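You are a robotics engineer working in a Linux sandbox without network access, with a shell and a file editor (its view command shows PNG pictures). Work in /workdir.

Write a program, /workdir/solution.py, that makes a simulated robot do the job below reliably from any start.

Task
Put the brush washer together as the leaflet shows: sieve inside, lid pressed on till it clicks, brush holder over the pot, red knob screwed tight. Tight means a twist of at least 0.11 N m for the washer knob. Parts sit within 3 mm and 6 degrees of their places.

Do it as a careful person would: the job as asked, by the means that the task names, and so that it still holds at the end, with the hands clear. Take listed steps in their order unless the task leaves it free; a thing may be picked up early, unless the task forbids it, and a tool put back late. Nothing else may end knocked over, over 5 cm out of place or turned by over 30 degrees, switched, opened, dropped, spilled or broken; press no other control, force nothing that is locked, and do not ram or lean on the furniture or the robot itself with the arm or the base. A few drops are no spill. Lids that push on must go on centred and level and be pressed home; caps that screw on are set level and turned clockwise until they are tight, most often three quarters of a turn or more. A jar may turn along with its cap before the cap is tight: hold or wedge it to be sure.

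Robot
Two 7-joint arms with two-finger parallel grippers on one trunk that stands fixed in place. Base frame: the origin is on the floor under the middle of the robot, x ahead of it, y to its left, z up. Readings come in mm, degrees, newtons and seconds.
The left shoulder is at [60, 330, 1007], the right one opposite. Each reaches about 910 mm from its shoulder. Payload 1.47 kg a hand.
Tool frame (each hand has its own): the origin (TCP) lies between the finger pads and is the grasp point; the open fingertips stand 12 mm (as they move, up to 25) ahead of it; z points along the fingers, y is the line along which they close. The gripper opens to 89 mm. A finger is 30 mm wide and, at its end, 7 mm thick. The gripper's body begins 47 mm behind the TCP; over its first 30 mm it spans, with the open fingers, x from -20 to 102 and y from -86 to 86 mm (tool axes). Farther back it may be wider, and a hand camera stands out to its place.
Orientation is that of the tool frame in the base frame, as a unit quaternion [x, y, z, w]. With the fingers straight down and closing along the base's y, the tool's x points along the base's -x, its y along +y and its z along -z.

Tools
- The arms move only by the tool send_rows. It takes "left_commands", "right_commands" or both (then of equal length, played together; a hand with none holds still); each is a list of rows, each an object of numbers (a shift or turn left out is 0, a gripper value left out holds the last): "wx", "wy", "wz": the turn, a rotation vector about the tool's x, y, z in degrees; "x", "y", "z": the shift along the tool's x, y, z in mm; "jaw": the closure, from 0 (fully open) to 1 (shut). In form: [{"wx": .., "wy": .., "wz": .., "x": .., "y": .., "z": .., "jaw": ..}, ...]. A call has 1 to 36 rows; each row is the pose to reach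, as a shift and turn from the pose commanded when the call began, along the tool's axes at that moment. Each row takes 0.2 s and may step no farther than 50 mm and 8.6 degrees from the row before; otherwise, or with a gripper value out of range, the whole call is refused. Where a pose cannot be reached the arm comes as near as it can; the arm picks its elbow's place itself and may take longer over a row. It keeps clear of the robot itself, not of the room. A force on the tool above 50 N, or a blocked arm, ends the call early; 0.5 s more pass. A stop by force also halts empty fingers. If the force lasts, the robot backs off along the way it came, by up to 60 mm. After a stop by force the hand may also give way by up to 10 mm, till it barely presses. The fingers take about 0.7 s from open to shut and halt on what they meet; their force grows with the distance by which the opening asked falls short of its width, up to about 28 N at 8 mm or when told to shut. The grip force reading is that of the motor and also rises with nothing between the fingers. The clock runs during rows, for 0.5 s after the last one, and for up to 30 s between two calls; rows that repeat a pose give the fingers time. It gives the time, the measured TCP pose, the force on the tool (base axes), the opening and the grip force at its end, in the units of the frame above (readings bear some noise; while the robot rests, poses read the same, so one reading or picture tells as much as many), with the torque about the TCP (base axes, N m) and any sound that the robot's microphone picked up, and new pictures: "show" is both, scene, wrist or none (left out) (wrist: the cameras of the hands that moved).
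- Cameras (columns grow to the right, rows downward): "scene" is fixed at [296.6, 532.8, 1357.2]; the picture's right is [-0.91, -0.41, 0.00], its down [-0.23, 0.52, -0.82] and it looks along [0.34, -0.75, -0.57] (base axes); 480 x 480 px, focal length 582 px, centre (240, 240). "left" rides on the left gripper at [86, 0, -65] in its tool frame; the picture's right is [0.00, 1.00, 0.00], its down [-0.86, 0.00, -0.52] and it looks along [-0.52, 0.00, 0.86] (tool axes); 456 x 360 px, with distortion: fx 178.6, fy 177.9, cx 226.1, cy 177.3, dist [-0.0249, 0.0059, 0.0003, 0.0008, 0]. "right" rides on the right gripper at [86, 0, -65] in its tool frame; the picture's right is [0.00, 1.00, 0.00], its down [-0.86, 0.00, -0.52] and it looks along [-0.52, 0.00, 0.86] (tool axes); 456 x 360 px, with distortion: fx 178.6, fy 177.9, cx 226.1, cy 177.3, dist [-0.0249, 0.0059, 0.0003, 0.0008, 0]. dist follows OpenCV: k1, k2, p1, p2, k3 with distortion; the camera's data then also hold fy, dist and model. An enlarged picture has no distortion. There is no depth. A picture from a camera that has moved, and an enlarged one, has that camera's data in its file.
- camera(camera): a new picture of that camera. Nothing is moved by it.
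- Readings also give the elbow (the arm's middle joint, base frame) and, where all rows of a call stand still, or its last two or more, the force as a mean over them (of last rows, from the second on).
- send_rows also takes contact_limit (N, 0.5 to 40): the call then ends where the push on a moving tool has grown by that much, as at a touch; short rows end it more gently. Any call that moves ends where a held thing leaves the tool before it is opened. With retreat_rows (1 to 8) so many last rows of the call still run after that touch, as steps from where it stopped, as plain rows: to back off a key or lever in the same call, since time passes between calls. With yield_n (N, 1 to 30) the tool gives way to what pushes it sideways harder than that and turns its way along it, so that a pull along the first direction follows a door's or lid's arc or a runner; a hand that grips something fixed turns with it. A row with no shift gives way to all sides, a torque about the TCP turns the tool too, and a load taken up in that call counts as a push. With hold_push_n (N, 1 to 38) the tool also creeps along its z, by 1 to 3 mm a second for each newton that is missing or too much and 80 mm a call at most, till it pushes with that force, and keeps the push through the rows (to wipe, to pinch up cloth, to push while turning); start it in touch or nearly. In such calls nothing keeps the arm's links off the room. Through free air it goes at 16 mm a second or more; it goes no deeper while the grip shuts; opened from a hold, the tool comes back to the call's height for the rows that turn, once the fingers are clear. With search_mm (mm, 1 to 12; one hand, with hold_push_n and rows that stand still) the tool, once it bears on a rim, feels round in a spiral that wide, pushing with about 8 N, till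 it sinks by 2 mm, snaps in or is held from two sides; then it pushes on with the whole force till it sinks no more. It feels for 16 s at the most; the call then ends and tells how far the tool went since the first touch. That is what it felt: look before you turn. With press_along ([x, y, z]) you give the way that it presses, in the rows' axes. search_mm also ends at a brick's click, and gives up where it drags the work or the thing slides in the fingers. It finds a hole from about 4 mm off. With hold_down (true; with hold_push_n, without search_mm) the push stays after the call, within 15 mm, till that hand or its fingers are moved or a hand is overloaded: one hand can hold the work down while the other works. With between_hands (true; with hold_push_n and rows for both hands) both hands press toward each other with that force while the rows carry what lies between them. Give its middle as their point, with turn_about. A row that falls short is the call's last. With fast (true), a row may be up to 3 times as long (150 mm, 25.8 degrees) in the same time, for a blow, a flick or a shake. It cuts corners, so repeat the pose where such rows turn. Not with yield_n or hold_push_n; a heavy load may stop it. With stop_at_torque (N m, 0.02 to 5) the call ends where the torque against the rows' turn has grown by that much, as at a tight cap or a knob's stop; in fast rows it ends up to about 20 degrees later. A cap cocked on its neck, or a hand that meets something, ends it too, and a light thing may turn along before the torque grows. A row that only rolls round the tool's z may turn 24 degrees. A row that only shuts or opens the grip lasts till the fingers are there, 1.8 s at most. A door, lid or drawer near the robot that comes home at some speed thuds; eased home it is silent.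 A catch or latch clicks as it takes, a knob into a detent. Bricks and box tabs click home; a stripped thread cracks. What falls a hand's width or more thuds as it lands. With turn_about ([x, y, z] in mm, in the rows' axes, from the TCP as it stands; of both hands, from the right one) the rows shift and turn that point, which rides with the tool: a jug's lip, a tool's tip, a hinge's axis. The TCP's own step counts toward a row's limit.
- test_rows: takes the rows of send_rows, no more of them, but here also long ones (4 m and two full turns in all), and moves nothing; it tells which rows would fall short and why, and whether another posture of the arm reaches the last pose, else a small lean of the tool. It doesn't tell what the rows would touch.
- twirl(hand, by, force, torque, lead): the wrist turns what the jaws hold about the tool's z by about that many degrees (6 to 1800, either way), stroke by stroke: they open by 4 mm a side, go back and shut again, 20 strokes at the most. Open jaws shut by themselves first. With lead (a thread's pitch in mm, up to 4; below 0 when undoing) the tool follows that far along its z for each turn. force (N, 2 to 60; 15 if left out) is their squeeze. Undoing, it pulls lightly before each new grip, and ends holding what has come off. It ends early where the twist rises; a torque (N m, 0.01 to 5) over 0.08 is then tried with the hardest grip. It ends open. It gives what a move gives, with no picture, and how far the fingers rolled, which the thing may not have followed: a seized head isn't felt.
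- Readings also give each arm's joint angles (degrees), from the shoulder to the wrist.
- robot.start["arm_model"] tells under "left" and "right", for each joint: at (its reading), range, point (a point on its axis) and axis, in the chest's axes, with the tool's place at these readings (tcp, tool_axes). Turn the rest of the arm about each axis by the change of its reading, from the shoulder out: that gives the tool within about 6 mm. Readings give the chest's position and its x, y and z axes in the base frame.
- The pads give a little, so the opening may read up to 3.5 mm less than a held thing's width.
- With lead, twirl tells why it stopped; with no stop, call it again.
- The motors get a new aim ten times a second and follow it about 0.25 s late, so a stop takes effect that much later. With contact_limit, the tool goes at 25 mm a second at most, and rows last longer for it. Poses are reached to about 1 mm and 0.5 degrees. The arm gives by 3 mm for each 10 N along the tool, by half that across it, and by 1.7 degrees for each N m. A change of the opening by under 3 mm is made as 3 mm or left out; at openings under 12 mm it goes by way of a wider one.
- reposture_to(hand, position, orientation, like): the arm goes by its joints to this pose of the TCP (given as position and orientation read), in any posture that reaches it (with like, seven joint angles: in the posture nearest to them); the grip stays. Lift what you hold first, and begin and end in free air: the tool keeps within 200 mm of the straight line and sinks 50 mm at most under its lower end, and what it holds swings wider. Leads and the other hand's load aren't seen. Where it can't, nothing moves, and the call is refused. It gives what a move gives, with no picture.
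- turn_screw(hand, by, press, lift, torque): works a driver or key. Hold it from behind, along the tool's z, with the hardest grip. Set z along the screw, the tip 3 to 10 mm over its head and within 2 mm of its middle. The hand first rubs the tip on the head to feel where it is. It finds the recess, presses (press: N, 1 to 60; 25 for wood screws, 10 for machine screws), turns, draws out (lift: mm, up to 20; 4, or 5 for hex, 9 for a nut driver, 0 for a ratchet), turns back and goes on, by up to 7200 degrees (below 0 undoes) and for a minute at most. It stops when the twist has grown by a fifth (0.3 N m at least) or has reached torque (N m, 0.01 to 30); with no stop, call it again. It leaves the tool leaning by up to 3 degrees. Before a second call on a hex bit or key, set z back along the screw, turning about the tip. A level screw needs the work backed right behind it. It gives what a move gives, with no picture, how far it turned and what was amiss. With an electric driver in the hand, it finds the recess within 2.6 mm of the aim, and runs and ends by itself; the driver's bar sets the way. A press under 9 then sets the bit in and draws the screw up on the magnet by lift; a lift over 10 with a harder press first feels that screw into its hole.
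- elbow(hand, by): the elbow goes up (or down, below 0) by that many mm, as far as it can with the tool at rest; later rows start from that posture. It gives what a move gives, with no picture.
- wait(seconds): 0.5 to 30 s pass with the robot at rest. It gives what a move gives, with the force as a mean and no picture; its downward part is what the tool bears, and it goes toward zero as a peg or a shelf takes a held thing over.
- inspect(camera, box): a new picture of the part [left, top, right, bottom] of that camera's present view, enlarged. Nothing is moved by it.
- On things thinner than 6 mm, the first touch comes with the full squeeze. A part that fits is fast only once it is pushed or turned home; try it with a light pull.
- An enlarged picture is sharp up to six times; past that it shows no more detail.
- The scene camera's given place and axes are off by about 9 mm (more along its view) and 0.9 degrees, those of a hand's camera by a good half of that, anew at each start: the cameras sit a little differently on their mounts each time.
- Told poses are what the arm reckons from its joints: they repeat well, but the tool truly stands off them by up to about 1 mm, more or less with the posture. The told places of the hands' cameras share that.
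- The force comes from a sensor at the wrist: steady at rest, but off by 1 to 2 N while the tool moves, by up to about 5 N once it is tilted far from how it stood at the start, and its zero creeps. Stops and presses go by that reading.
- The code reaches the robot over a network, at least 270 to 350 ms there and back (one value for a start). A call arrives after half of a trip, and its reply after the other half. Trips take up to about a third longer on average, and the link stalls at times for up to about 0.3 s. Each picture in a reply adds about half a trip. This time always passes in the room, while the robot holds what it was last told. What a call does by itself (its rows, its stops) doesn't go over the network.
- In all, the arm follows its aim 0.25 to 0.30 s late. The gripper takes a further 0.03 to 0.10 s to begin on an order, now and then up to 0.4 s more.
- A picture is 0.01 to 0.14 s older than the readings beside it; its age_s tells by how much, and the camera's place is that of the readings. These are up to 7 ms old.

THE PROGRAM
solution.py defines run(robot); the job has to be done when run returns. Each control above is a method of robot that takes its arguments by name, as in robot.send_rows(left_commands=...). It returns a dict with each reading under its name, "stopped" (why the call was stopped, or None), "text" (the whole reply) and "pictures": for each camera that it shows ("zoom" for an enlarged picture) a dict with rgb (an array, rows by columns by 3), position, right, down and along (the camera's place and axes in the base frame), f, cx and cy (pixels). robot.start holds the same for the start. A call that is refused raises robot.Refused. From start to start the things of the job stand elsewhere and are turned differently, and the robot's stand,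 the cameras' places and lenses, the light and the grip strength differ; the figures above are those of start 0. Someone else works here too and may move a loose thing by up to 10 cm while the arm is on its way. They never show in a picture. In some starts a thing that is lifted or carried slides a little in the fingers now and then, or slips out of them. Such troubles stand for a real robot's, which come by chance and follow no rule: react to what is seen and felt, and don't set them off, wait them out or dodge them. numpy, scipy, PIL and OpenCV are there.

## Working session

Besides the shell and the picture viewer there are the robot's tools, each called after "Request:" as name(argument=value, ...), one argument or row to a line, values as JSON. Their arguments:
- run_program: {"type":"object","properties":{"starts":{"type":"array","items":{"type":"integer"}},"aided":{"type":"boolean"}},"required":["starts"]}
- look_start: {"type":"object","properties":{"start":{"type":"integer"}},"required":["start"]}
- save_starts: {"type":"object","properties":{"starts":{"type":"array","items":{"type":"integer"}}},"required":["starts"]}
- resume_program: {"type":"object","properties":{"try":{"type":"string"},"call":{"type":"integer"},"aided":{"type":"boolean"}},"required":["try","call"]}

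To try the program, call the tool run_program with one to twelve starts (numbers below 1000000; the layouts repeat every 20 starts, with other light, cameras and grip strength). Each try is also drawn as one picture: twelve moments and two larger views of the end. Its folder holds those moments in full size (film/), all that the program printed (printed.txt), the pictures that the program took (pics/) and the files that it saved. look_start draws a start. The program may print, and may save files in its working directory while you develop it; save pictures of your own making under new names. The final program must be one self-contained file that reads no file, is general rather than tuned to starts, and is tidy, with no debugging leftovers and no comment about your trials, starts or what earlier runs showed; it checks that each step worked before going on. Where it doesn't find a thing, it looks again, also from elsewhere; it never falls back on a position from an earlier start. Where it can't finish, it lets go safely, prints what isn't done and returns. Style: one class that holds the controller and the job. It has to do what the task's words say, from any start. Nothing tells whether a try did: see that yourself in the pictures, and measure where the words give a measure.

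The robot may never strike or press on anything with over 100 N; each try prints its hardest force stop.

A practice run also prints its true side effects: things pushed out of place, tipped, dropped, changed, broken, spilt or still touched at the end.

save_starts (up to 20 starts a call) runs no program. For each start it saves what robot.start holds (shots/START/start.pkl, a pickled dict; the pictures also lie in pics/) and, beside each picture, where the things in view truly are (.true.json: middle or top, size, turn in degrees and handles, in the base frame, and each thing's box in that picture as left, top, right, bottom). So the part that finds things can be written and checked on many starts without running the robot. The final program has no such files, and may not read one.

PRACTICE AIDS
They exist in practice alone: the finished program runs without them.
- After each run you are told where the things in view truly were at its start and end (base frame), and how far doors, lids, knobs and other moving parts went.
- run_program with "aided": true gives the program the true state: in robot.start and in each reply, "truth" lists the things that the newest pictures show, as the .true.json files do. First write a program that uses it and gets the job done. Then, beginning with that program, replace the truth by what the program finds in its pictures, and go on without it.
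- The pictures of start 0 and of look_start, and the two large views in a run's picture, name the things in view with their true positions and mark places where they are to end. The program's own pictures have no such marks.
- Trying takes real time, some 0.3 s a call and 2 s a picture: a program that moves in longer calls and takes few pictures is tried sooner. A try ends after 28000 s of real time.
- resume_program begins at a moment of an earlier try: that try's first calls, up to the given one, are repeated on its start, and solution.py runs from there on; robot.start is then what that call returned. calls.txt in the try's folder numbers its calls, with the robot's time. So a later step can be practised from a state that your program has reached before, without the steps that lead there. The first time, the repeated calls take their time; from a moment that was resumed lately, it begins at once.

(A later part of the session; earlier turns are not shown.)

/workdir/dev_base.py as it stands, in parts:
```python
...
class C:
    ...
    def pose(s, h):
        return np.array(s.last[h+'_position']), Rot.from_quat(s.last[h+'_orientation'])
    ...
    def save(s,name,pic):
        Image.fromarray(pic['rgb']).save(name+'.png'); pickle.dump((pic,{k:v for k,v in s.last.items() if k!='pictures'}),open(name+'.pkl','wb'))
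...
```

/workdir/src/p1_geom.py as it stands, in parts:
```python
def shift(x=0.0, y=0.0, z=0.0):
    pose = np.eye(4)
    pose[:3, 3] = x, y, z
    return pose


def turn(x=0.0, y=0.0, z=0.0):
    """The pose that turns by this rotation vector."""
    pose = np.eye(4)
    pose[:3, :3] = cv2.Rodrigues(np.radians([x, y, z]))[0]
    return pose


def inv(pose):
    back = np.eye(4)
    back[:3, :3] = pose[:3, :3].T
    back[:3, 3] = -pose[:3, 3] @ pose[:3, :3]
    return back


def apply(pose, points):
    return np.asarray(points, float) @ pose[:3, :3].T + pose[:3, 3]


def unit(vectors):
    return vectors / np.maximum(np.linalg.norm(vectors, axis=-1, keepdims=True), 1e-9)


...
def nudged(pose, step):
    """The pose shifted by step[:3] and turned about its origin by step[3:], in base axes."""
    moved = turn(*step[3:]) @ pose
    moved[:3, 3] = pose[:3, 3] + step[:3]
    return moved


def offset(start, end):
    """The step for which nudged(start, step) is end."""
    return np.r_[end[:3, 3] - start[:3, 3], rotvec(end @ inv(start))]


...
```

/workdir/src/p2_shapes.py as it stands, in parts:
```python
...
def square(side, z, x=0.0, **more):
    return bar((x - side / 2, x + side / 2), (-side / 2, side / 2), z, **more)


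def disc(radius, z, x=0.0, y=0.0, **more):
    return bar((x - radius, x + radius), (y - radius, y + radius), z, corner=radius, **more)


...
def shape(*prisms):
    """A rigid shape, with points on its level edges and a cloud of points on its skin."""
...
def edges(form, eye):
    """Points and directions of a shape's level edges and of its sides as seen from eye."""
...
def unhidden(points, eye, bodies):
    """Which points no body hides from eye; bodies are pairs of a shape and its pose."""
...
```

Request:
run_program(
  starts=[3,14,16,7],
  aided=true,
)

```text
start 3: the program ran to its end; ended at 108 s after 100 calls; force stops 0; side effects: none; picture: runs/006_start3/film.png
truly, at the start (base frame, mm): brush washer pot middle [487.0, -266.0, 789.0], turned -81.0 degrees; washer sieve middle [508.0, 49.0, 800.0], turned -87.0 degrees; washer post middle [506.0, 137.0, 839.0], turned -87.0 degrees; brush holder middle [404.0, 98.0, 762.0], turned 89.0 degrees; splash lid middle [440.0, -58.0, 770.0], turned -87.0 degrees; washer knob middle [535.0, -62.0, 763.0], turned -87.0 degrees; washer parts board middle [471.0, 36.0, 765.0], turned -87.0 degrees; brush washer leaflet middle [711.0, -247.0, 883.0], turned -90.0 degrees; wide 26 mm flat paintbrush middle [644.0, 130.0, 756.0], turned 87.0 degrees
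truly, at the end (base frame, mm): brush washer pot middle [487.0, -266.0, 789.0], turned -81.0 degrees; washer sieve middle [508.0, 49.0, 800.0], turned -87.0 degrees; washer post middle [506.0, 137.0, 839.0], turned -87.0 degrees; brush holder middle [404.0, 98.0, 762.0], turned 89.0 degrees; splash lid middle [440.0, -58.0, 770.0], turned -87.0 degrees; washer knob middle [535.0, -62.0, 763.0], turned -87.0 degrees; washer parts board middle [471.0, 36.0, 765.0], turned -87.0 degrees; wide 26 mm flat paintbrush middle [644.0, 130.0, 756.0], turned 87.0 degrees; 6 mm round paintbrush middle [693.0, 155.0, 754.0], turned 89.0 degrees; pencil middle [713.0, 320.0, 753.0], turned -22.0 degrees; eraser middle [770.0, 220.0, 756.0], turned -20.0 degrees; plastic cup middle [784.0, 89.0, 786.0], turned -120.0 degrees; plastic plate middle [720.0, 450.0, 756.0], turned -90.0 degrees
truly, parts that move: water mister trigger turns from 0 (shut) to 20 (open) degrees: -0 at the start, -0 to -0 on the way, -0 at the end
right -15 [-0.4 -0.5  0.   0.1  0.1 -0.1] [  10.  -12.    0.  133.   -0.   59. -155.] [78.4, -26.1, -61.6, 131.9, -25.7, 63.7, -133.6] None
right -60 [ 0.1 -0.3 -0.3 -0.1  0.2 -0.2] [   3.   -2.    0.  124.   -0.   57. -117.] [80.6, -7.5, -75.6, 124.3, -8.5, 57.6, -110.5] None
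right -100 [ 0.1  0.6 -0.   0.1  0.1 -0. ] [ 21.   2.   0. 112. -13.  74. -54.] [81.0, 3.2, -61.1, 112.6, -10.8, 73.6, -56.5] None
right -150 [-0.1  0.6 -0.5  0.1  0.1 -0. ] [  7. -10.   0. 132.  -0.  58. -23.] [69.1, -20.3, -57.4, 131.2, -19.6, 61.4, -7.0] None
right -190 [ 0.4 -0.2  0.2  0.1  0.   0.4] [ 10. -12.   0. 137.  -5.  46.  23.] [59.3, -18.2, -46.8, 136.5, -23.0, 49.1, 37.3] None
right -240 [-0.7  0.1 -0.7 -0.1  0.1 -0.1] [  3.  -2.   0. 124.  -0.  57.  63.] [53.8, -2.7, -50.0, 124.3, -2.4, 57.3, 65.0] None
right -290 [-0.1 -0.7 -0.2 -0.1  0.1  0. ] [ 13.  -2.   0. 124.  -0.  57. 123.] [54.3, -2.3, -41.3, 124.4, -1.7, 57.2, 124.0] None
right -320 [-0.1 -0.5 -0.1  0.   0.  -0. ] [ -5. -32.  -0. 151.  19.  48. 123.] [37.2, -42.0, -39.6, 151.1, -17.7, 48.2, 151.9] None
right -290 [ 0.6 -1.1  0.8  0.1  0.1 -0. ] [ 34.  -1.   0. 126.  -0.  56. 144.] [61.2, -1.5, -27.0, 125.9, -0.9, 55.5, 144.7] None
right -200 [-0.  -0.   0.3  0.1 -0.1 -0.2] [ 38.  -2.   0. 123.  -0.  59.  58.] [61.8, -1.8, -23.3, 122.6, -0.8, 59.1, 58.8] None
right -90 [-0.4 -0.1 -0.5 -0.  -0.  -0.2] [ 37.   1.   0. 113.  -0.  66. -53.] [58.2, 0.6, -21.4, 113.2, 0.2, 66.2, -53.3] None
right -20 [ 0.3 -0.7  0.  -0.1  0.2 -0.2] [  43.   -3.    0.  131.  -12.   47. -109.] [59.8, -3.2, -16.9, 131.6, -13.4, 47.5, -108.6] None
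left 0 [ 0.3  0.1 -0.4 -0.3 -0.  -0.1] [  27.   -8.   -0.  125.    0.   64. -153.] [36.9, -8.2, -9.4, 124.4, -1.8, 63.8, -151.6] None
left 50 [-0.1  0.1 -0.7 -0.2 -0.2 -0.3] [  28.    1.   -0.  115.    0.   64. -102.] [35.3, 1.0, -6.8, 114.3, 0.1, 64.9, -101.3] None
left 100 [ 0.2 -0.4 -0.3  0.  -0.2 -0.1] [ 27.   6.  -0. 107.   0.  67. -53.] [34.4, 6.3, -8.2, 106.4, 1.0, 67.5, -54.1] None
left 180 [-0.2 -0.4 -0.2  0.2  0.  -0.3] [ 23.   3.  -0. 110.   0.  67.  23.] [34.0, 3.1, -11.1, 110.3, 0.8, 66.5, 22.8] None
left 250 [ 0.5 -0.9  0.1  0.1  0.1 -0.4] [ 19.   3.  -0. 113.   0.  65.  89.] [32.3, 2.5, -13.2, 112.8, 0.7, 64.6, 89.2] None
left 290 [ 0.2  0.2 -0.6  0.2  0.1 -0.3] [  7. -15.  -0. 133.  22.  55. 106.] [31.4, -16.6, -22.4, 133.2, 14.1, 52.9, 111.9] None

start 14: the program ran to its end; ended at 105 s after 100 calls; force stops 0; side effects: none; picture: runs/006_start14/film.png
truly, at the start (base frame, mm): brush washer pot middle [518.0, -162.0, 789.0], turned 102.0 degrees; washer sieve middle [524.0, 115.0, 800.0], turned -86.0 degrees; washer post middle [520.0, 203.0, 839.0], turned -86.0 degrees; brush holder middle [419.0, 156.0, 762.0], turned -86.0 degrees; splash lid middle [459.0, 6.0, 770.0], turned -86.0 degrees; washer knob middle [567.0, 17.0, 763.0], turned -162.0 degrees; washer parts board middle [487.0, 100.0, 765.0], turned -86.0 degrees; wide 26 mm flat paintbrush middle [644.0, 230.0, 756.0], turned 87.0 degrees; brush washer leaflet middle [721.0, -130.0, 883.0], turned -87.0 degrees; 6 mm round paintbrush middle [693.0, 255.0, 754.0], turned 89.0 degrees; plastic cup middle [784.0, 189.0, 786.0], turned -120.0 degrees
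truly, at the end (base frame, mm): brush washer pot middle [518.0, -162.0, 789.0], turned 102.0 degrees; washer sieve middle [524.0, 115.0, 800.0], turned -86.0 degrees; washer post middle [520.0, 203.0, 839.0], turned -86.0 degrees; brush holder middle [419.0, 156.0, 762.0], turned -86.0 degrees; splash lid middle [459.0, 6.0, 770.0], turned -86.0 degrees; washer knob middle [567.0, 17.0, 763.0], turned -162.0 degrees; wide 26 mm flat paintbrush middle [644.0, 230.0, 756.0], turned 87.0 degrees; washer parts board middle [487.0, 100.0, 765.0], turned -86.0 degrees; 6 mm round paintbrush middle [693.0, 255.0, 754.0], turned 89.0 degrees; pencil middle [713.0, 420.0, 753.0], turned -22.0 degrees; eraser middle [770.0, 320.0, 756.0], turned -20.0 degrees; plastic cup middle [784.0, 189.0, 786.0], turned -120.0 degrees; plastic plate middle [720.0, 550.0, 756.0], turned -90.0 degrees; water mister trigger middle [870.0, 60.0, 930.0], turned to -0.0 degrees (shut 0.0, open 20.0)
truly, parts that move: water mister trigger turns from 0 (shut) to 20 (open) degrees: -0 at the start, -0 to -0 on the way, -0 at the end
right -15 [ 0.1 -0.5 -0.7  0.1 -0.  -0.1] [  23.   -0.    0.  121.    0.   59. -142.] [89.9, -0.8, -67.0, 120.9, -1.0, 59.5, -141.6] None
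right -60 [-0.4 -0.2  0.   0.   0.3  0. ] [  15.    7.    0.  114.    0.   59. -105.] [79.9, 18.7, -70.8, 113.3, 20.1, 61.7, -119.8] None
right -100 [ 0.3 -0.5  0.4 -0.1  0.2 -0.1] [ 30.  16.   0.  94. -12.  80. -47.] [87.0, 37.4, -75.6, 93.6, 22.4, 82.7, -71.5] None
right -150 [-0.3  0.3  0.  -0.1  0.1  0.2] [ 20.  -0.   0. 121.   0.  59. -10.] [102.7, 36.0, -96.1, 118.4, 38.5, 70.8, -39.3] None
right -190 [ 0.2  0.1 -0.  -0.2 -0.2 -0. ] [ 22.  -1.   0. 125.  -7.  48.  37.] [105.6, 48.9, -99.2, 121.6, 51.1, 66.2, -4.6] None
right -240 [ 0.2 -0.2  0.3 -0.3  0.  -0.1] [ 15.   7.   0. 114.   0.  59.  75.] [86.8, 52.8, -94.4, 110.0, 53.7, 81.4, 38.1] None
right -290 [-0.1 -0.4  0.1  0.1 -0.1  0. ] [ 23.  10.   0. 111.   0.  60. 133.] [90.7, 61.7, -97.1, 105.5, 60.8, 88.7, 93.7] None
right -320 [ 0.2 -0.8 -0.3 -0.4  0.1  0. ] [ 13. -24.  -0. 146.  14.  41. 143.] [110.7, 65.5, -120.6, 140.0, 71.3, 84.1, 103.1] None
right -290 [-0.3  0.3 -0.2  0.4  0.   0.1] [ 39.   8.   0. 114.   0.  58. 149.] [107.3, 67.1, -100.0, 108.3, 64.8, 91.6, 106.7] None
right -200 [ 0.2 -0.5  0.5  0.2 -0.  -0.2] [ 43.   9.   0. 110.   0.  61.  63.] [111.5, 53.5, -93.7, 105.8, 53.5, 83.7, 26.4] None
right -90 [ 0.1  0.2 -0.6  0.2  0.   0.2] [ 41.  11.   0. 100.   0.  69. -49.] [103.7, 33.0, -78.8, 98.4, 33.1, 76.9, -71.3] None
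right -20 [ 0.8 -0.2 -0.3  0.1  0.1 -0.1] [  47.    8.    0.  119.  -12.   50. -106.] [115.3, 22.7, -73.6, 118.6, 16.2, 51.1, -126.1] None
left 0 [ 0.   0.4 -0.1 -0.2 -0.1  0.1] [  18.  -10.   -0.  127.    0.   64. -162.] [32.6, -10.6, -13.8, 126.6, -3.0, 64.0, -159.8] None
left 50 [-0.1 -0.6  0.   0.  -0.1 -0.1] [  20.   -2.   -0.  118.    0.   64. -110.] [30.4, -1.9, -10.0, 117.8, -0.3, 64.2, -109.4] None
left 100 [ 0.4 -0.5  0.5  0.1 -0.1  0. ] [ 19.   4.  -0. 110.   0.  67. -61.] [29.0, 3.8, -10.3, 109.6, 0.9, 66.7, -61.7] None
left 180 [ 0.7 -0.7 -0.1 -0.   0.2 -0.3] [ 15.   2.  -0. 112.   0.  66.  15.] [27.4, 1.3, -12.3, 112.5, 0.3, 66.1, 15.3] None
left 250 [ 0.3 -0.3 -0.1 -0.1  0.1 -0. ] [ 11.   2.  -0. 113.   0.  65.  81.] [25.1, 1.9, -13.9, 113.4, 0.4, 64.7, 81.1] None
left 290 [ 0.6  0.5 -0.5 -0.  -0.1  0. ] [ -3. -12.  -0. 130.  22.  59.  96.] [23.2, -13.9, -24.0, 129.9, 15.8, 57.1, 101.5] None

start 16: the program ran to its end; ended at 100 s after 100 calls; force stops 0; side effects: none; picture: runs/006_start16/film.png
truly, at the start (base frame, mm): brush washer pot middle [467.0, -106.0, 789.0], turned 8.0 degrees; washer sieve middle [528.0, 142.0, 800.0], turned -90.0 degrees; washer post middle [530.0, 230.0, 839.0], turned -90.0 degrees; brush holder middle [405.0, 198.0, 762.0], turned 142.0 degrees; splash lid middle [455.0, 38.0, 770.0], turned -90.0 degrees; washer knob middle [554.0, 5.0, 763.0], turned -81.0 degrees; washer parts board middle [490.0, 130.0, 765.0], turned -90.0 degrees; wide 26 mm flat paintbrush middle [644.0, 230.0, 756.0], turned 87.0 degrees; brush washer leaflet middle [714.0, -159.0, 883.0], turned -90.0 degrees; 6 mm round paintbrush middle [693.0, 255.0, 754.0], turned 89.0 degrees; pencil middle [713.0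, 421.0, 753.0], turned -22.0 degrees; plastic cup middle [784.0, 189.0, 786.0], turned -120.0 degrees; eraser middle [770.0, 320.0, 756.0], turned -20.0 degrees
truly, at the end (base frame, mm): brush washer pot middle [467.0, -106.0, 789.0], turned 8.0 degrees; washer sieve middle [528.0, 142.0, 800.0], turned -90.0 degrees; washer post middle [530.0, 230.0, 839.0], turned -90.0 degrees; brush holder middle [405.0, 198.0, 762.0], turned 142.0 degrees; splash lid middle [455.0, 38.0, 770.0], turned -90.0 degrees; washer knob middle [554.0, 5.0, 763.0], turned -81.0 degrees; wide 26 mm flat paintbrush middle [644.0, 230.0, 756.0], turned 87.0 degrees; washer parts board middle [490.0, 130.0, 765.0], turned -90.0 degrees; 6 mm round paintbrush middle [693.0, 255.0, 754.0], turned 89.0 degrees; pencil middle [713.0, 421.0, 753.0], turned -22.0 degrees; eraser middle [770.0, 320.0, 756.0], turned -20.0 degrees; plastic cup middle [784.0, 189.0, 786.0], turned -120.0 degrees; plastic plate middle [720.0, 550.0, 756.0], turned -90.0 degrees
right -15 [ 0.6  0.5  0.1 -0.  -0.1 -0.1] [  32.   -4.    0.  125.   -0.   59. -133.] [54.8, -4.5, -22.5, 125.3, -1.9, 58.9, -131.8] None
right -60 [ 0.1 -0.   0.4  0.1 -0.2  0.3] [ 23.   2.   0. 121.  -0.  58. -97.] [48.4, 1.9, -25.5, 120.4, 1.0, 58.1, -97.3] None
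right -100 [ 0.4  0.2 -0.3 -0.1  0.2  0.2] [ 38.  14.   0.  96. -10.  81. -39.] [60.1, 14.7, -25.1, 96.9, -4.4, 80.3, -43.4] None
right -150 [ 0.5 -0.6 -0.3 -0.1  0.1  0.1] [ 29.  -4.   0. 126.  -0.  59.  -1.] [57.5, -5.3, -28.0, 125.9, -2.7, 58.6, 1.1] None
right -190 [-0.4 -0.3  0.2 -0.3  0.1  0.1] [ 32.  -5.   0. 129.  -9.  49.  47.] [54.5, -5.3, -22.5, 129.1, -11.4, 48.7, 49.3] None
right -240 [-0.2 -0.4  0.  -0.   0.2  0.3] [ 23.   2.   0. 121.  -0.  58.  83.] [48.3, 1.7, -25.0, 120.7, 0.9, 57.7, 83.0] None
right -290 [-0.2 -0.7 -0.6  0.1  0.1  0.1] [ 32.   6.   0. 115.  -0.  59. 142.] [52.5, 6.6, -21.6, 115.0, 2.6, 59.0, 139.8] None
right -320 [ 0.4  0.6  0.5 -0.2  0.1 -0.1] [ 24. -31.  -0. 152.   8.  40. 159.] [44.9, -33.5, -20.4, 152.3, -9.5, 40.1, 171.9] None
right -290 [-0.5 -0.9 -0.1 -0.1 -0.1 -0.2] [ 42.  11.   0. 110.  -0.  59. 152.] [52.5, 11.8, -11.5, 109.7, 2.9, 58.8, 149.5] None
right -200 [ 0.1 -0.5  0.   0.2 -0.   0.1] [ 45.  12.   0. 105.  -0.  62.  65.] [51.2, 12.4, -6.2, 105.3, 1.5, 62.6, 64.6] None
right -90 [ 0.5 -0.2  0.  -0.2 -0.  -0.4] [ 44.  15.   0.  95.  -0.  70. -46.] [39.6, 14.7, 5.1, 95.6, -1.3, 69.7, -45.4] None
right -20 [ 0.1  0.  -0.8 -0.1  0.3 -0. ] [  50.   11.   -0.  114.  -12.   52. -103.] [37.9, 11.5, 12.5, 113.7, -15.2, 52.4, -101.0] None
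left 0 [ 0.   0.1  0.2 -0.   0.1  0.1] [  14.  -10.    0.  126.   -0.   64. -166.] [83.3, -23.7, -62.0, 125.6, -22.6, 67.6, -147.7] None
left 50 [-0.7 -0.1 -0.7  0.1  0.2 -0.1] [  17.   -2.    0.  118.   -0.   64. -113.] [83.1, -4.4, -64.8, 117.6, -4.5, 64.1, -109.6] None
left 100 [-0.4 -0.6 -0.7 -0.1  0.1 -0.3] [ 16.   4.   0. 109.  -0.  67. -64.] [80.7, 10.5, -69.3, 108.9, 10.4, 67.7, -71.9] None
left 180 [ 0.4  0.1 -0.1 -0.   0.1 -0.2] [ 12.   2.   0. 111.  -0.  66.  12.] [91.4, 19.0, -87.6, 110.8, 20.3, 69.5, -3.2] None
left 250 [-0.1 -0.1 -0.8 -0.1  0.1 -0. ] [  8.   3.   0. 112.  -0.  65.  78.] [85.3, 35.3, -93.1, 110.0, 36.5, 75.5, 51.1] None
left 290 [-0.   0.8  0.  -0.2 -0.1  0.1] [ -6. -10.  -0. 127.  22.  60.  93.] [92.2, 34.2, -112.6, 123.5, 52.1, 79.8, 70.9] None

start 7: the program ran to its end; ended at 109 s after 100 calls; force stops 0; side effects: none; picture: runs/006_start7/film.png
truly, at the start (base frame, mm): brush washer pot middle [483.0, -277.0, 789.0], turned -150.0 degrees; washer sieve middle [516.0, 33.0, 800.0], turned -91.0 degrees; washer post middle [520.0, 121.0, 839.0], turned -91.0 degrees; brush holder middle [415.0, 84.0, 762.0], turned -91.0 degrees; splash lid middle [440.0, -69.0, 770.0], turned -91.0 degrees; washer knob middle [469.0, 107.0, 763.0], turned -65.0 degrees; washer parts board middle [477.0, 22.0, 765.0], turned -91.0 degrees; wide 26 mm flat paintbrush middle [644.0, 130.0, 756.0], turned 87.0 degrees; brush washer leaflet middle [716.0, -250.0, 883.0], turned -94.0 degrees; 6 mm round paintbrush middle [693.0, 155.0, 754.0], turned 89.0 degrees
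truly, at the end (base frame, mm): brush washer pot middle [483.0, -277.0, 789.0], turned -150.0 degrees; washer sieve middle [516.0, 33.0, 800.0], turned -91.0 degrees; washer post middle [520.0, 121.0, 839.0], turned -91.0 degrees; brush holder middle [415.0, 84.0, 762.0], turned -91.0 degrees; splash lid middle [440.0, -69.0, 770.0], turned -91.0 degrees; washer knob middle [469.0, 107.0, 763.0], turned -65.0 degrees; wide 26 mm flat paintbrush middle [644.0, 130.0, 756.0], turned 87.0 degrees; washer parts board middle [477.0, 22.0, 765.0], turned -91.0 degrees; 6 mm round paintbrush middle [693.0, 155.0, 754.0], turned 89.0 degrees; pencil middle [713.0, 320.0, 753.0], turned -22.0 degrees; eraser middle [770.0, 220.0, 756.0], turned -20.0 degrees; plastic cup middle [784.0, 89.0, 786.0], turned -120.0 degrees; plastic plate middle [720.0, 450.0, 756.0], turned -90.0 degrees
truly, parts that move: water mister trigger turns from 0 (shut) to 20 (open) degrees: -0 at the start, -0 to -0 on the way, -0 at the end
right -15 [ 0.2 -0.4 -0.1 -0.  -0.1  0.1] [   9.  -13.    0.  134.    0.   59. -156.] [101.2, -65.3, -67.7, 128.9, -57.1, 90.4, -109.8] None
right -60 [-0.1  0.3 -0.1 -0.1 -0.4  0.3] [   2.   -2.    0.  125.    0.   57. -118.] [100.5, -57.1, -77.0, 120.3, -55.1, 83.8, -77.2] None
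right -100 [0.5 0.2 0.1 0.  0.  0.1] [ 20.   0.   0. 114. -14.  74. -55.] [119.2, -34.7, -82.6, 111.3, -43.4, 89.5, -31.4] None
right -150 [ 0.8 -0.3 -0.8 -0.1  0.1  0.1] [  6. -11.   0. 133.  -0.  59. -24.] [86.4, -40.8, -68.7, 130.2, -39.7, 71.9, 8.1] None
right -190 [ 0.1 -0.8 -0.1 -0.1  0.  -0.1] [  9. -14.   0. 138.  -4.  46.  21.] [77.9, -31.8, -62.9, 136.0, -39.9, 56.8, 48.3] None
right -240 [-0.1 -0.1 -0.6  0.1  0.1  0.2] [  2.  -3.   0. 125.  -0.  57.  62.] [84.4, -15.4, -78.4, 124.8, -17.6, 59.4, 75.8] None
right -290 [ 0.  -0.2 -0.2  0.1 -0.1  0.1] [ 11.  -3.   0. 126.   0.  57. 121.] [76.5, -6.4, -63.6, 125.5, -6.9, 57.6, 126.8] None
right -320 [ 0.5  0.1 -0.7 -0.   0.1  0.2] [ -7. -33.  -0. 151.  19.  49. 121.] [44.0, -48.7, -46.8, 150.7, -27.9, 52.2, 158.4] None
right -290 [-0.4  0.8 -0.1  0.  -0.3 -0. ] [ 33.  -2.   0. 127.   0.  55. 143.] [78.5, -3.5, -45.4, 126.9, -2.9, 55.8, 144.8] None
right -200 [ 0.3 -0.5  0.1  0.   0.2  0. ] [ 37.  -3.   0. 124.  -0.  59.  57.] [87.1, -4.7, -48.8, 124.2, -4.3, 58.8, 60.7] None
right -90 [ 0.  -0.4  0.4 -0.2 -0.  -0.2] [ 36.  -1.   0. 115.  -0.  66. -54.] [84.9, -1.1, -48.6, 114.9, -0.8, 65.8, -53.6] None
right -20 [ 0.2 -0.5  0.1  0.   0.1 -0.2] [  42.   -4.    0.  133.  -12.   47. -111.] [85.9, -6.0, -43.5, 132.9, -17.8, 48.1, -106.3] None
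left 0 [-0.2  0.5  0.2 -0.2  0.1 -0. ] [  28.   -4.   -0.  120.   -0.   64. -152.] [26.7, -4.3, 1.2, 120.4, -0.1, 63.9, -152.0] None
left 50 [-0.2  0.3 -0.1  0.  -0.  -0.1] [  29.    5.   -0.  110.   -0.   65. -101.] [26.9, 4.7, 2.5, 110.0, -0.3, 65.3, -100.3] None
left 100 [-0.5  0.2 -0.8  0.   0.   0. ] [ 27.  10.  -0. 102.  -0.  68. -53.] [27.6, 10.1, -0.1, 101.5, 0.0, 68.5, -52.5] None
left 180 [ 0.5  0.3 -0.5  0.1  0.   0.1] [ 24.   7.  -0. 106.  -0.  67.  24.] [29.2, 6.7, -5.3, 105.8, 0.8, 67.5, 23.6] None
left 250 [ 0.4 -0.2 -0.1  0.1  0.3 -0. ] [ 21.   6.  -0. 108.  -0.  66.  91.] [29.4, 5.9, -9.3, 108.7, 1.1, 65.2, 89.9] None
left 290 [-0.1  0.1  0.9  0.3 -0.1 -0.1] [  9. -12.  -0. 130.  22.  54. 108.] [23.8, -12.1, -13.8, 130.0, 18.3, 53.0, 110.1] None
```

```bash
cd /workdir/src && cat > p3_vision.py <<'EOF'


def project(view, points):
    """Pixels and depths of base-frame points."""
    local = apply(inv(view.pose), points)
    depths = np.maximum(local[..., 2], 1.0)
    return local[..., :2] / depths[..., None] * view.f + view.centre, depths


def framed(view, pixels, margin=2):
    return np.all((pixels > margin) & (pixels < np.array(view.rgb.shape[1::-1]) - 1 - margin), axis=-1)


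def sample(image, pixels):
    return cv2.remap(image, pixels.astype(np.float32), None, cv2.INTER_LINEAR,
                     borderMode=cv2.BORDER_REPLICATE)


def make_view(picture, pose, hands=()):
    """A picture with its camera's pose, its colour gradients and the hands that it may show."""
    smooth = cv2.GaussianBlur(picture["rgb"].astype(np.float32), (0, 0), 0.8)
    slopes = [cv2.Sobel(smooth, cv2.CV_32F, x, 1 - x, scale=1 / 8) for x in (1, 0)]
    grain = np.percentile(np.linalg.norm(slopes[0], axis=2), 35)
    return Record(pose=pose, f=picture["f"], centre=np.array([picture["cx"], picture["cy"]]) - 0.5,
                  rgb=smooth, slopes=slopes, grain=max(grain, 0.4), hands=list(hands))


def visible_edges(view, form, pose, others):
    """The shape's edge points that the view shows, and their directions."""
    eye = view.pose[:3, 3]
    points, ways = edges(form, apply(inv(pose), eye))
    places = apply(pose, points)
    keep = framed(view, project(view, places)[0])
    keep &= np.abs(np.sum(unit(places - eye) * (ways @ pose[:3, :3].T), axis=1)) < 0.97
    keep[keep] = unhidden(places[keep], eye, [(form, pose), *others, *view.hands])
    return points[keep], ways[keep]


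def match_edges(view, places, ways, reach):
    """Looks across projected edges; gives pixels, normals, and offsets and weights of edges found."""
    pixels = project(view, places)[0]
    along = unit(project(view, places + 0.1 * ways)[0] - pixels)
    normals = along[:, ::-1] * (1, -1)
    steps = np.arange(-reach - 1, reach + 2)
    grid = pixels[:, None] + steps[:, None] * normals[:, None]
    right, down = (sum(sample(slope, grid + side * along[:, None]) for side in (-1.5, 0, 1.5)) / 3
                   for slope in view.slopes)
    across, astray = (np.linalg.norm(right * way[:, :1, None] + down * way[:, 1:, None], axis=2)
                      for way in (normals, along))
    before, here, after = across[:, :-2], across[:, 1:-1], across[:, 2:]
    strength = np.maximum(here - 2 * astray[:, 1:-1] - view.grain, 0)
    strength *= (here > before) & (here >= after) & framed(view, grid[:, 1:-1], 1)
    offsets = steps[1:-1] + 0.5 * (after - before) / np.maximum(2 * here - before - after, 1e-6)
    weights = strength / (strength + 3 * view.grain + 0.15 * strength.max(1, keepdims=True))
    best = np.argsort(-weights, axis=1)[:, :5]
    return (pixels, normals, np.take_along_axis(offsets, best, 1),
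            np.take_along_axis(weights, best, 1))


def pulls(gaps, weights, blur):
    """How far each edge point is drawn by the edges near it, and how firmly."""
    shares = weights * np.exp(-0.5 * np.minimum(gaps / blur, 20) ** 2)
    total = shares.sum(1)
    return (shares * gaps).sum(1) / (total + 1e-9), total / (total + 0.15) * shares.max(1) ** 0.5


def pixel_slopes(view, places, normals, origin):
    """How pixels move along their normals as the places are nudged about origin."""
    local = apply(inv(view.pose), places)
    sideways = np.c_[normals, -np.sum(normals * local[:, :2], axis=1) / local[:, 2]]
    slopes = sideways * (view.f / local[:, 2:]) @ view.pose[:3, :3].T
    return np.c_[slopes, np.radians(np.cross(places - origin, slopes))]


def fit(views, bodies, blurs, others=(), camera_slack=(0.4, 0.08)):
    """Moves bodies till their edges lie on those in the views.

    A body has a form, a pose and a slack (mm and degrees about that pose). blurs are the
    distances (mm) over which edges attract, round by round. Each body gets a score: the
    share of its edges that were found.
    """
    views = [Record(**vars(view)) for view in views]
    movers = [*bodies, *views]
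    anchors = [mover.pose for mover in movers]
    slacks = [body.slack for body in bodies] + [np.repeat(camera_slack, 3)] * len(views)
    prior = np.concatenate(slacks).astype(float) ** -2
    for blur in blurs:
        matches = []
        for v, view in enumerate(views, len(bodies)):
            for b, body in enumerate(bodies):
                rest = [(other.form, other.pose) for other in bodies if other is not body]
                points, ways = visible_edges(view, body.form, body.pose, [*rest, *others])
                if len(points) < 8:
                    continue
                places = apply(body.pose, points)
                width = max(blur * view.f / np.median(project(view, places)[1]), 0.8)
                found = match_edges(view, places, ways @ body.pose[:3, :3].T, int(2.5 * width + 3))
                matches.append((b, v, points, width, *found))
        for _ in range(3):
            normal = np.diag(prior)
            wanted = prior * np.concatenate([offset(m.pose, a) for m, a in zip(movers, anchors)])
            for b, v, points, width, pixels, normals, offsets, weights in matches:
                body, view = movers[b], movers[v]
                places = apply(body.pose, points)
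                moved = np.sum((project(view, places)[0] - pixels) * normals, axis=1)
                gaps, trust = pulls(offsets - moved[:, None], weights, width)
                trust *= min(1, 100 / len(points)) / width ** 2
                slopes = np.c_[pixel_slopes(view, places, normals, body.pose[:3, 3]),
                               -pixel_slopes(view, places, normals, view.pose[:3, 3])]
                index = np.r_[6 * b:6 * b + 6, 6 * v:6 * v + 6]
                normal[np.ix_(index, index)] += slopes.T * trust @ slopes
                wanted[index] += slopes.T @ (trust * gaps)
            for mover, step in zip(movers, np.linalg.solve(normal, wanted).reshape(-1, 6)):
                mover.pose = nudged(mover.pose, step)
    for b, body in enumerate(bodies):
        hits = [(weights * (np.abs(offsets) < width + 0.4)).max(1) > 0.25
                for index, _, _, width, _, _, offsets, weights in matches if index == b]
        body.seen = sum(map(len, hits))
        body.score = np.concatenate(hits).mean() if hits else 0.0
    return views
EOF
cat > ../ba.py <<'EOF'
import pickle,sys,numpy as np,time
exec(''.join(open(f'/workdir/src/{n}.py').read() for n in ('p0_head','p1_geom','p2_shapes','p3_vision')))
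np.set_printoptions(precision=2,suppress=True,linewidth=170)
from PIL import Image
CAM=shift(86,0,-65)@turn(z=90)@turn(x=-31.1)
D=dict(
 pot=dict(px=-18,R=46,r=44.5,H=78,sx=50,so=22,si=12.8,sh=46,hx=72,hy=54,c=15,ph=6),
 lid=dict(R=49,h1=12,cr=25.5,ci=22.5,h2=15,H=29),
 knob=dict(R=12.3,Rt=12,r=3.3,H=14),
 sieve=dict(R=40.5,h=12,r=2,hr=7,h0=68,H=88,ht=5.5),
 post=dict(s=12,c=0.8,h1=140,t=8,h2=150,r=3,H=166,rt=2.3),
 holder=dict(hx=61.5,hy=9,H=12,x=50.5,s=8.6),
 board=dict(hx=145,hy=100,H=6,rw=8,rh=18,bx=-100,by=40,bs=32,bh=31,bi=14))
def build(n,d):
    d=Record(**d)
    if n=='pot': return shape(bar((-d.hx,d.hx),(-d.hy,d.hy),(0,d.ph),corner=d.c,edges='t'),disc(d.R,(d.ph,d.H),x=d.px,edges='ts'),disc(d.r,(d.ph+2,d.H),x=d.px,hollow=True,edges='t'),
        square(d.so,(d.ph,d.sh),x=d.sx,edges='ts'),square(d.si,(d.ph,d.sh),x=d.sx,hollow=True,edges='t'))
    if n=='lid': return shape(disc(d.R,(0,d.h1),edges='ts'),disc(d.cr,(d.h2,d.H),edges='tbs'),disc(d.ci,(d.h1,d.H),hollow=True,edges='t'))
    if n=='knob': return shape(disc(d.R,(1,d.H-1),edges='s'),disc(d.Rt,(0,d.H),edges='t'),disc(d.r,(0,d.H),hollow=True,edges='t'))
    if n=='sieve': return shape(disc(d.R,(0,d.h),edges='t'),disc(d.r,(d.h,d.h0),edges='s'),disc(d.hr,(d.h0,d.H),edges='tbs'))
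    if n=='post': return shape(square(d.s,(0,d.h1),corner=d.c,edges='ts'),square(d.t,(d.h1,d.h2),corner=d.c*.7,edges='ts'),disc(d.r,(d.h2,d.H-.7),edges='s'),disc(d.rt,(d.H-.7,d.H),edges='t'))
    if n=='holder': return shape(bar((-d.hx,d.hx),(-d.hy,d.hy),(0,d.H),edges='ts'),square(d.s,(0,d.H),x=d.x,hollow=True,edges='t'))
    if n=='board': return shape(bar((-d.hx,d.hx),(-d.hy,d.hy),(0,d.H),edges='t'),bar((-d.hx,d.hx),(d.hy-d.rw,d.hy),(d.H,d.rh),edges='t'),
        bar((d.bx-d.bs/2,d.bx+d.bs/2),(d.by-d.bs/2,d.by+d.bs/2),(d.H,d.bh),edges='ts'))
def campose(pic):
    C=shift(*pic['position']); C[:3,:3]=Rotation.from_matrix(np.c_[pic['right'],pic['down'],pic['along']]).as_matrix(); return C
def handshape(g):
    return shape(*[bar((-16,16),sorted((s*(g/2-1),s*(g/2+14))),(-30,14+13*(1-(g/89)**2)),edges='') for s in(1,-1)],*[bar((-18,18),sorted((s*(g/2+3),s*(g/2+40))),(-60,-12),edges='') for s in(1,-1)],bar((-35,35),(-65,65),(-150,-47),edges=''))
def draw(view,bodies,scale=1,others=()):
    im=cv2.resize(np.clip(view.rgb,0,255).astype(np.uint8),None,fx=scale,fy=scale,interpolation=cv2.INTER_CUBIC)
    for b in bodies:
        p,w=visible_edges(view,b.form,b.pose,[(o.form,o.pose) for o in bodies if o is not b]+list(others))
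        for u in (project(view,apply(b.pose,p))[0]+.5)*scale-.5: cv2.circle(im,tuple(np.round(u*8).astype(int)),6,(0,255,0),-1,cv2.LINE_AA,3)
    return im
def sheet(ims,out,cols=4):
    h=max(i.shape[0] for i in ims); w=max(i.shape[1] for i in ims)
    W=np.zeros((h*((len(ims)+cols-1)//cols),w*min(cols,len(ims)),3),np.uint8)
    for k,i in enumerate(ims): W[k//cols*h:k//cols*h+i.shape[0],k%cols*w:k%cols*w+i.shape[1]]=i[::-1,::-1]
    Image.fromarray(W).save(out)
def init(T,n):
    t=T[n]; P=shift(t['centre'][0],t['centre'][1],t['foot_top_z'][0])@turn(z=t['yaw'])
    return P@shift(0,6,0) if n=='holder' else P
if __name__=='__main__':
    data,T=pickle.load(open('runs/006_start3/data.pkl','rb'))
    ims=[]
    for n in D:
        ds=[d for d in data if d['tag']==n]
        for d in ds[:2] if n in('pot','post','lid','knob','holder') else ds[:1]:
            v=make_view(d['pic'],campose(d['pic']),[(handshape(89),d['tool'])])
            b=Record(form=build(n,D[n]),pose=init(T,n),slack=[8,8,3,.3,.3,1])
            t=time.time(); fit([v],[b],[4,3,2,1]); print(n,b.score,b.seen,offset(init(T,n),b.pose),time.time()-t)
            ims.append(draw(v,[b]))
    sheet(ims,'v/a.png')
EOF
cd ..; python3 ba.py
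```

```text
pot 0.6376021798365122 367 [-2.74 -3.45  3.83  0.07  0.16  0.5 ] 0.03309988975524902
pot 0.4807692307692308 208 [-1.39 -4.24  2.82 -0.02  0.02 -0.36] 0.0320432186126709
lid 0.890295358649789 237 [-0.9  -6.89  8.24  0.06  0.02  0.  ] 0.023270368576049805
lid 0.7871287128712872 202 [ 5.43 -2.28  8.08 -0.01  0.09  0.  ] 0.021053791046142578
knob 0.7978723404255319 94 [-0.14 -6.96  6.88  0.04 -0.04  0.  ] 0.016470670700073242
knob 0.4 80 [ 3.27 -2.42  1.74  0.01 -0.    0.  ] 0.013145208358764648
sieve 0.75 196 [ 3.17 -0.53 -1.37 -0.21 -0.24 -0.  ] 0.018820762634277344
post 0.9210526315789473 152 [ 1.96  0.49 -3.86 -0.21  0.   -0.37] 0.02390289306640625
post 0.9439252336448598 107 [ 2.71  0.66 -4.55 -0.1   0.01 -0.22] 0.021525859832763672
holder 0.9911504424778761 113 [ 0.63 -1.6  -3.4   0.02 -0.01  0.63] 0.01494455337524414
holder 0.9734513274336283 113 [ 0.36 -0.13 -3.77 -0.    0.    0.47] 0.014127254486083984
board 0.9049429657794676 263 [ 1.24 -0.94 -1.51 -0.11 -0.21  0.26] 0.01720714569091797
```

View /workdir/v/a.png

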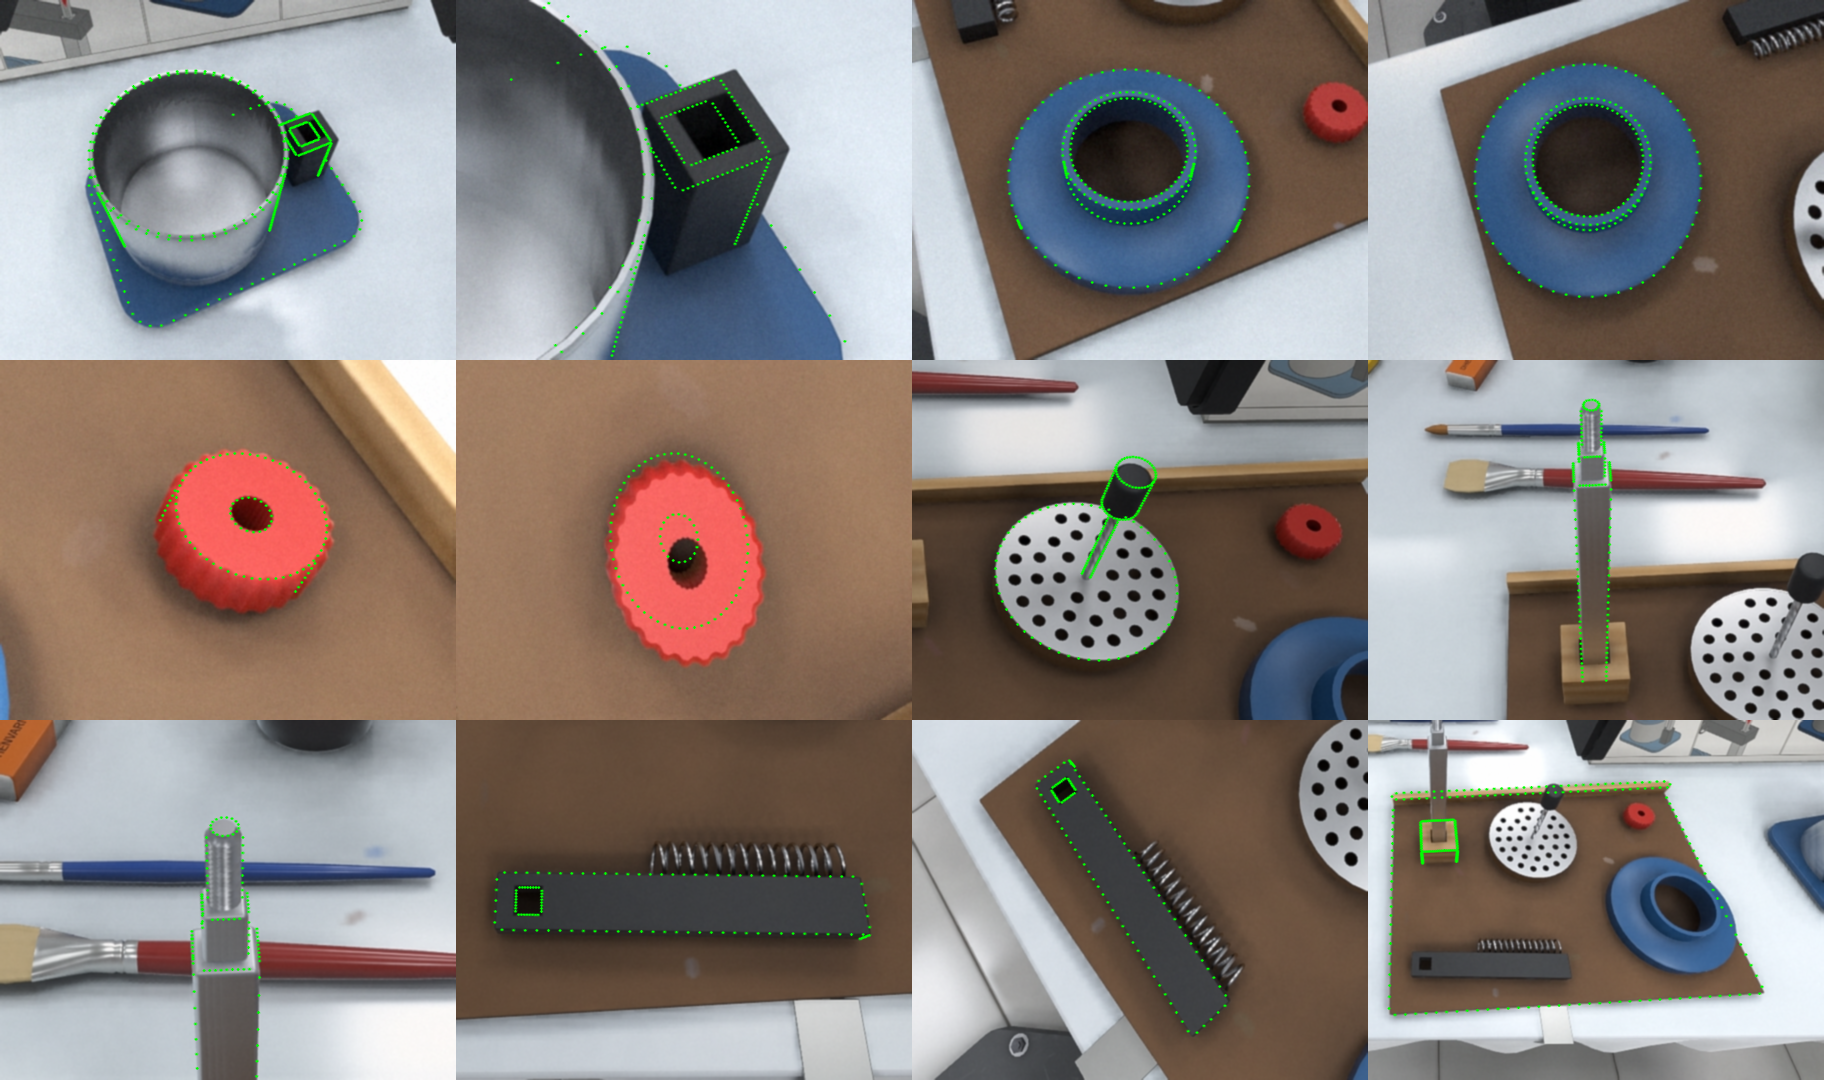

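```bash
cd /workdir; cat > ba2.py <<'EOF'
from ba import *
import copy,glob
mode=sys.argv[1]
D['pot'].update(R=45,r=43.5,sx=52,px=-16); D['knob'].update(R=13,Rt=12.3)
FIXED={'pot':['hx','hy'],'post':['H'],'holder':['hx'],'board':['hx','hy','H'],'knob':[],'lid':[],'sieve':[]}
sets=[]
for f in sorted(glob.glob('runs/006_start*/data.pkl')):
    data,T=pickle.load(open(f,'rb'))
    S=Record(name=f,mount={h:np.eye(4) for h in('left','right')},T=T,views=[],data=data,poses={n:init(T,n) for n in D})
    for d in data:
        if d['tag'] in D:
            base=campose(d['pic']) if mode=='cam' else d['tool']@CAM
            v=make_view(d['pic'],base,[(handshape(89),d['tool'])]); v.base=base; v.hand=d['hand']; v.tag=d['tag']; v.key=tuple(np.round(d['tool'][:3,3]/5)); S.views.append(v)
    S.off={v.key:np.zeros(6) for v in S.views}
    sets.append(S)
dims=[(n,k) for n in D for k in D[n] if k not in FIXED[n]]
D0=copy.deepcopy(D)
for it,blur in enumerate([6,6,5,4,4,3,3,2,2,2,1.5,1.5,1,1,1,.7,.7,.5,.5,.5,.3,.3,.3,.3,.3]):
    idx={}; N=len(dims)
    for si,S in enumerate(sets):
        for k in list(S.mount)+list(S.poses)+list(S.off): idx[si,k]=np.arange(N,N+6); N+=6
    H=np.zeros((N,N)); g=np.zeros(N)
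    def prior(i,sig,cur): H[i,i]+=1/np.array(sig,float)**2; g[i]-=cur/np.array(sig,float)**2
    for j,(n,k) in enumerate(dims): prior(j,3 if it>5 else .01,D[n][k]-D0[n][k])
    forms={n:build(n,D[n]) for n in D}
    pert={}
    for n,k in dims:
        d=dict(D[n]); d[k]+=1e-4; pert[n,k]=build(n,d)
    res={n:[] for n in D}
    for si,S in enumerate(sets):
        for h in S.mount: prior(idx[si,h],[5,5,5,.6,.6,.6],offset(np.eye(4),S.mount[h]))
        for n in S.poses: prior(idx[si,n],[.7,.7,.1 if it>5 else .5]+([1,1,2] if n=='post' else [.05,.05,.4]),offset(init(S.T,n),S.poses[n]))
        for k in S.off: prior(idx[si,k],[.4]*3+[.08]*3,S.off[k])
        for v in S.views:
            v.pose=nudged(v.base@S.mount[v.hand],S.off[v.key]); n=v.tag; P=S.poses[n]
            eye=v.pose[:3,3]; le=apply(inv(P),eye); pts,ways=edges(forms[n],le); pl=apply(P,pts)
            keep=framed(v,project(v,pl)[0])&(np.abs(np.sum(unit(pl-eye)*(ways@P[:3,:3].T),1))<.97)
            keep[keep]=unhidden(pl[keep],eye,[(forms[m],S.poses[m]) for m in D]+v.hands)
            if keep.sum()<10: continue
            pl=pl[keep]; w=max(blur*v.f/np.median(project(v,pl)[1]),.8)
            pix,nor,off,wt=match_edges(v,pl,ways[keep]@P[:3,:3].T,int(2.5*w+3))
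            gaps,tr=pulls(off,wt,w); res[n]+=list(gaps[tr>.4]); tr=tr*min(1,100/len(pl))/w**2
            Jb=pixel_slopes(v,pl,nor,P[:3,3]); Jc=-pixel_slopes(v,pl,nor,eye); Rb=v.base[:3,:3]
            cols=[Jb,Jc,np.c_[Jc[:,:3]@Rb,Jc[:,3:]@Rb]]; ii=[idx[si,n],idx[si,v.key],idx[si,v.hand]]
            for j,(m,k) in enumerate(dims):
                if m==n:
                    p2=edges(pert[m,k],le)[0]
                    if len(p2)!=len(pts): continue
                    cols.append(np.sum(Jb[:,:3]*(((p2-pts)[keep]/1e-4)@P[:3,:3].T),1)[:,None]); ii.append([j])
            J=np.hstack(cols); ii=np.concatenate(ii)
            H[np.ix_(ii,ii)]+=J.T*tr@J; g[ii]+=J.T@(tr*gaps)
    x=np.linalg.solve(H,g)
    for j,(n,k) in enumerate(dims): D[n][k]+=x[j]+1e-3*np.random.rand()
    for si,S in enumerate(sets):
        for h in S.mount: S.mount[h]=nudged(S.mount[h],x[idx[si,h]])
        for n in S.poses: S.poses[n]=nudged(S.poses[n],x[idx[si,n]])
        for k in S.off: S.off[k]=S.off[k]+x[idx[si,k]]
print({n:(len(r),round(float(np.std(r)),2)) for n,r in res.items()})
for n in D: print(n,{k:round(float(v),2) for k,v in D[n].items()})
for S in sets:
    print(S.name,{h:offset(np.eye(4),m) for h,m in S.mount.items()},'off rms',np.std(list(S.off.values()),0))
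    print('   ',{n:offset(init(S.T,n),S.poses[n])[:3 if n!='post' else 6] for n in D})
pickle.dump((D,[(S.name,S.mount,S.poses) for S in sets]),open(f'ba_{mode}.pkl','wb'))
S=sets[1]; ims=[]
for n,c in [('pot',6),('lid',1),('knob',1),('post',2),('sieve',1),('holder',1)]:
    for v in [v for v in S.views if v.tag==n][-c:]: ims.append(draw(v,[Record(form=forms[m],pose=S.poses[m]) for m in D]))
sheet(ims,'v/a.png')
EOF
python3 ba2.py tool; python3 ba2.py cam
```

```text
Traceback (most recent call last):
  File "/workdir/ba2.py", line 25, in <module>
    forms={n:build(n,D[n]) for n in D}
             ~~~~~^^^^^^^^
  File "/workdir/ba.py", line 20, in build
    if n=='sieve': return shape(disc(d.R,(0,d.h),edges='t'),disc(d.r,(d.h,d.h0),edges='s'),disc(d.hr,(d.h0,d.H),edges='tbs'))
                          ~~~~~^^^^^^^^^^^^^^^^^^^^^^^^^^^^^^^^^^^^^^^^^^^^^^^^^^^^^^^^^^^^^^^^^^^^^^^^^^^^^^^^^^^^^^^^^^^^^^
  File "<string>", line 117, in shape
  File "<string>", line 110, in outline
ValueError: operands could not be broadcast together with shapes (0,) (3,) 
Traceback (most recent call last):
  File "/workdir/ba2.py", line 25, in <module>
    forms={n:build(n,D[n]) for n in D}
             ~~~~~^^^^^^^^
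  File "/workdir/ba.py", line 20, in build
    if n=='sieve': return shape(disc(d.R,(0,d.h),edges='t'),disc(d.r,(d.h,d.h0),edges='s'),disc(d.hr,(d.h0,d.H),edges='tbs'))
                          ~~~~~^^^^^^^^^^^^^^^^^^^^^^^^^^^^^^^^^^^^^^^^^^^^^^^^^^^^^^^^^^^^^^^^^^^^^^^^^^^^^^^^^^^^^^^^^^^^^^
  File "<string>", line 117, in shape
  File "<string>", line 110, in outline
ValueError: operands could not be broadcast together with shapes (0,) (3,) 
```

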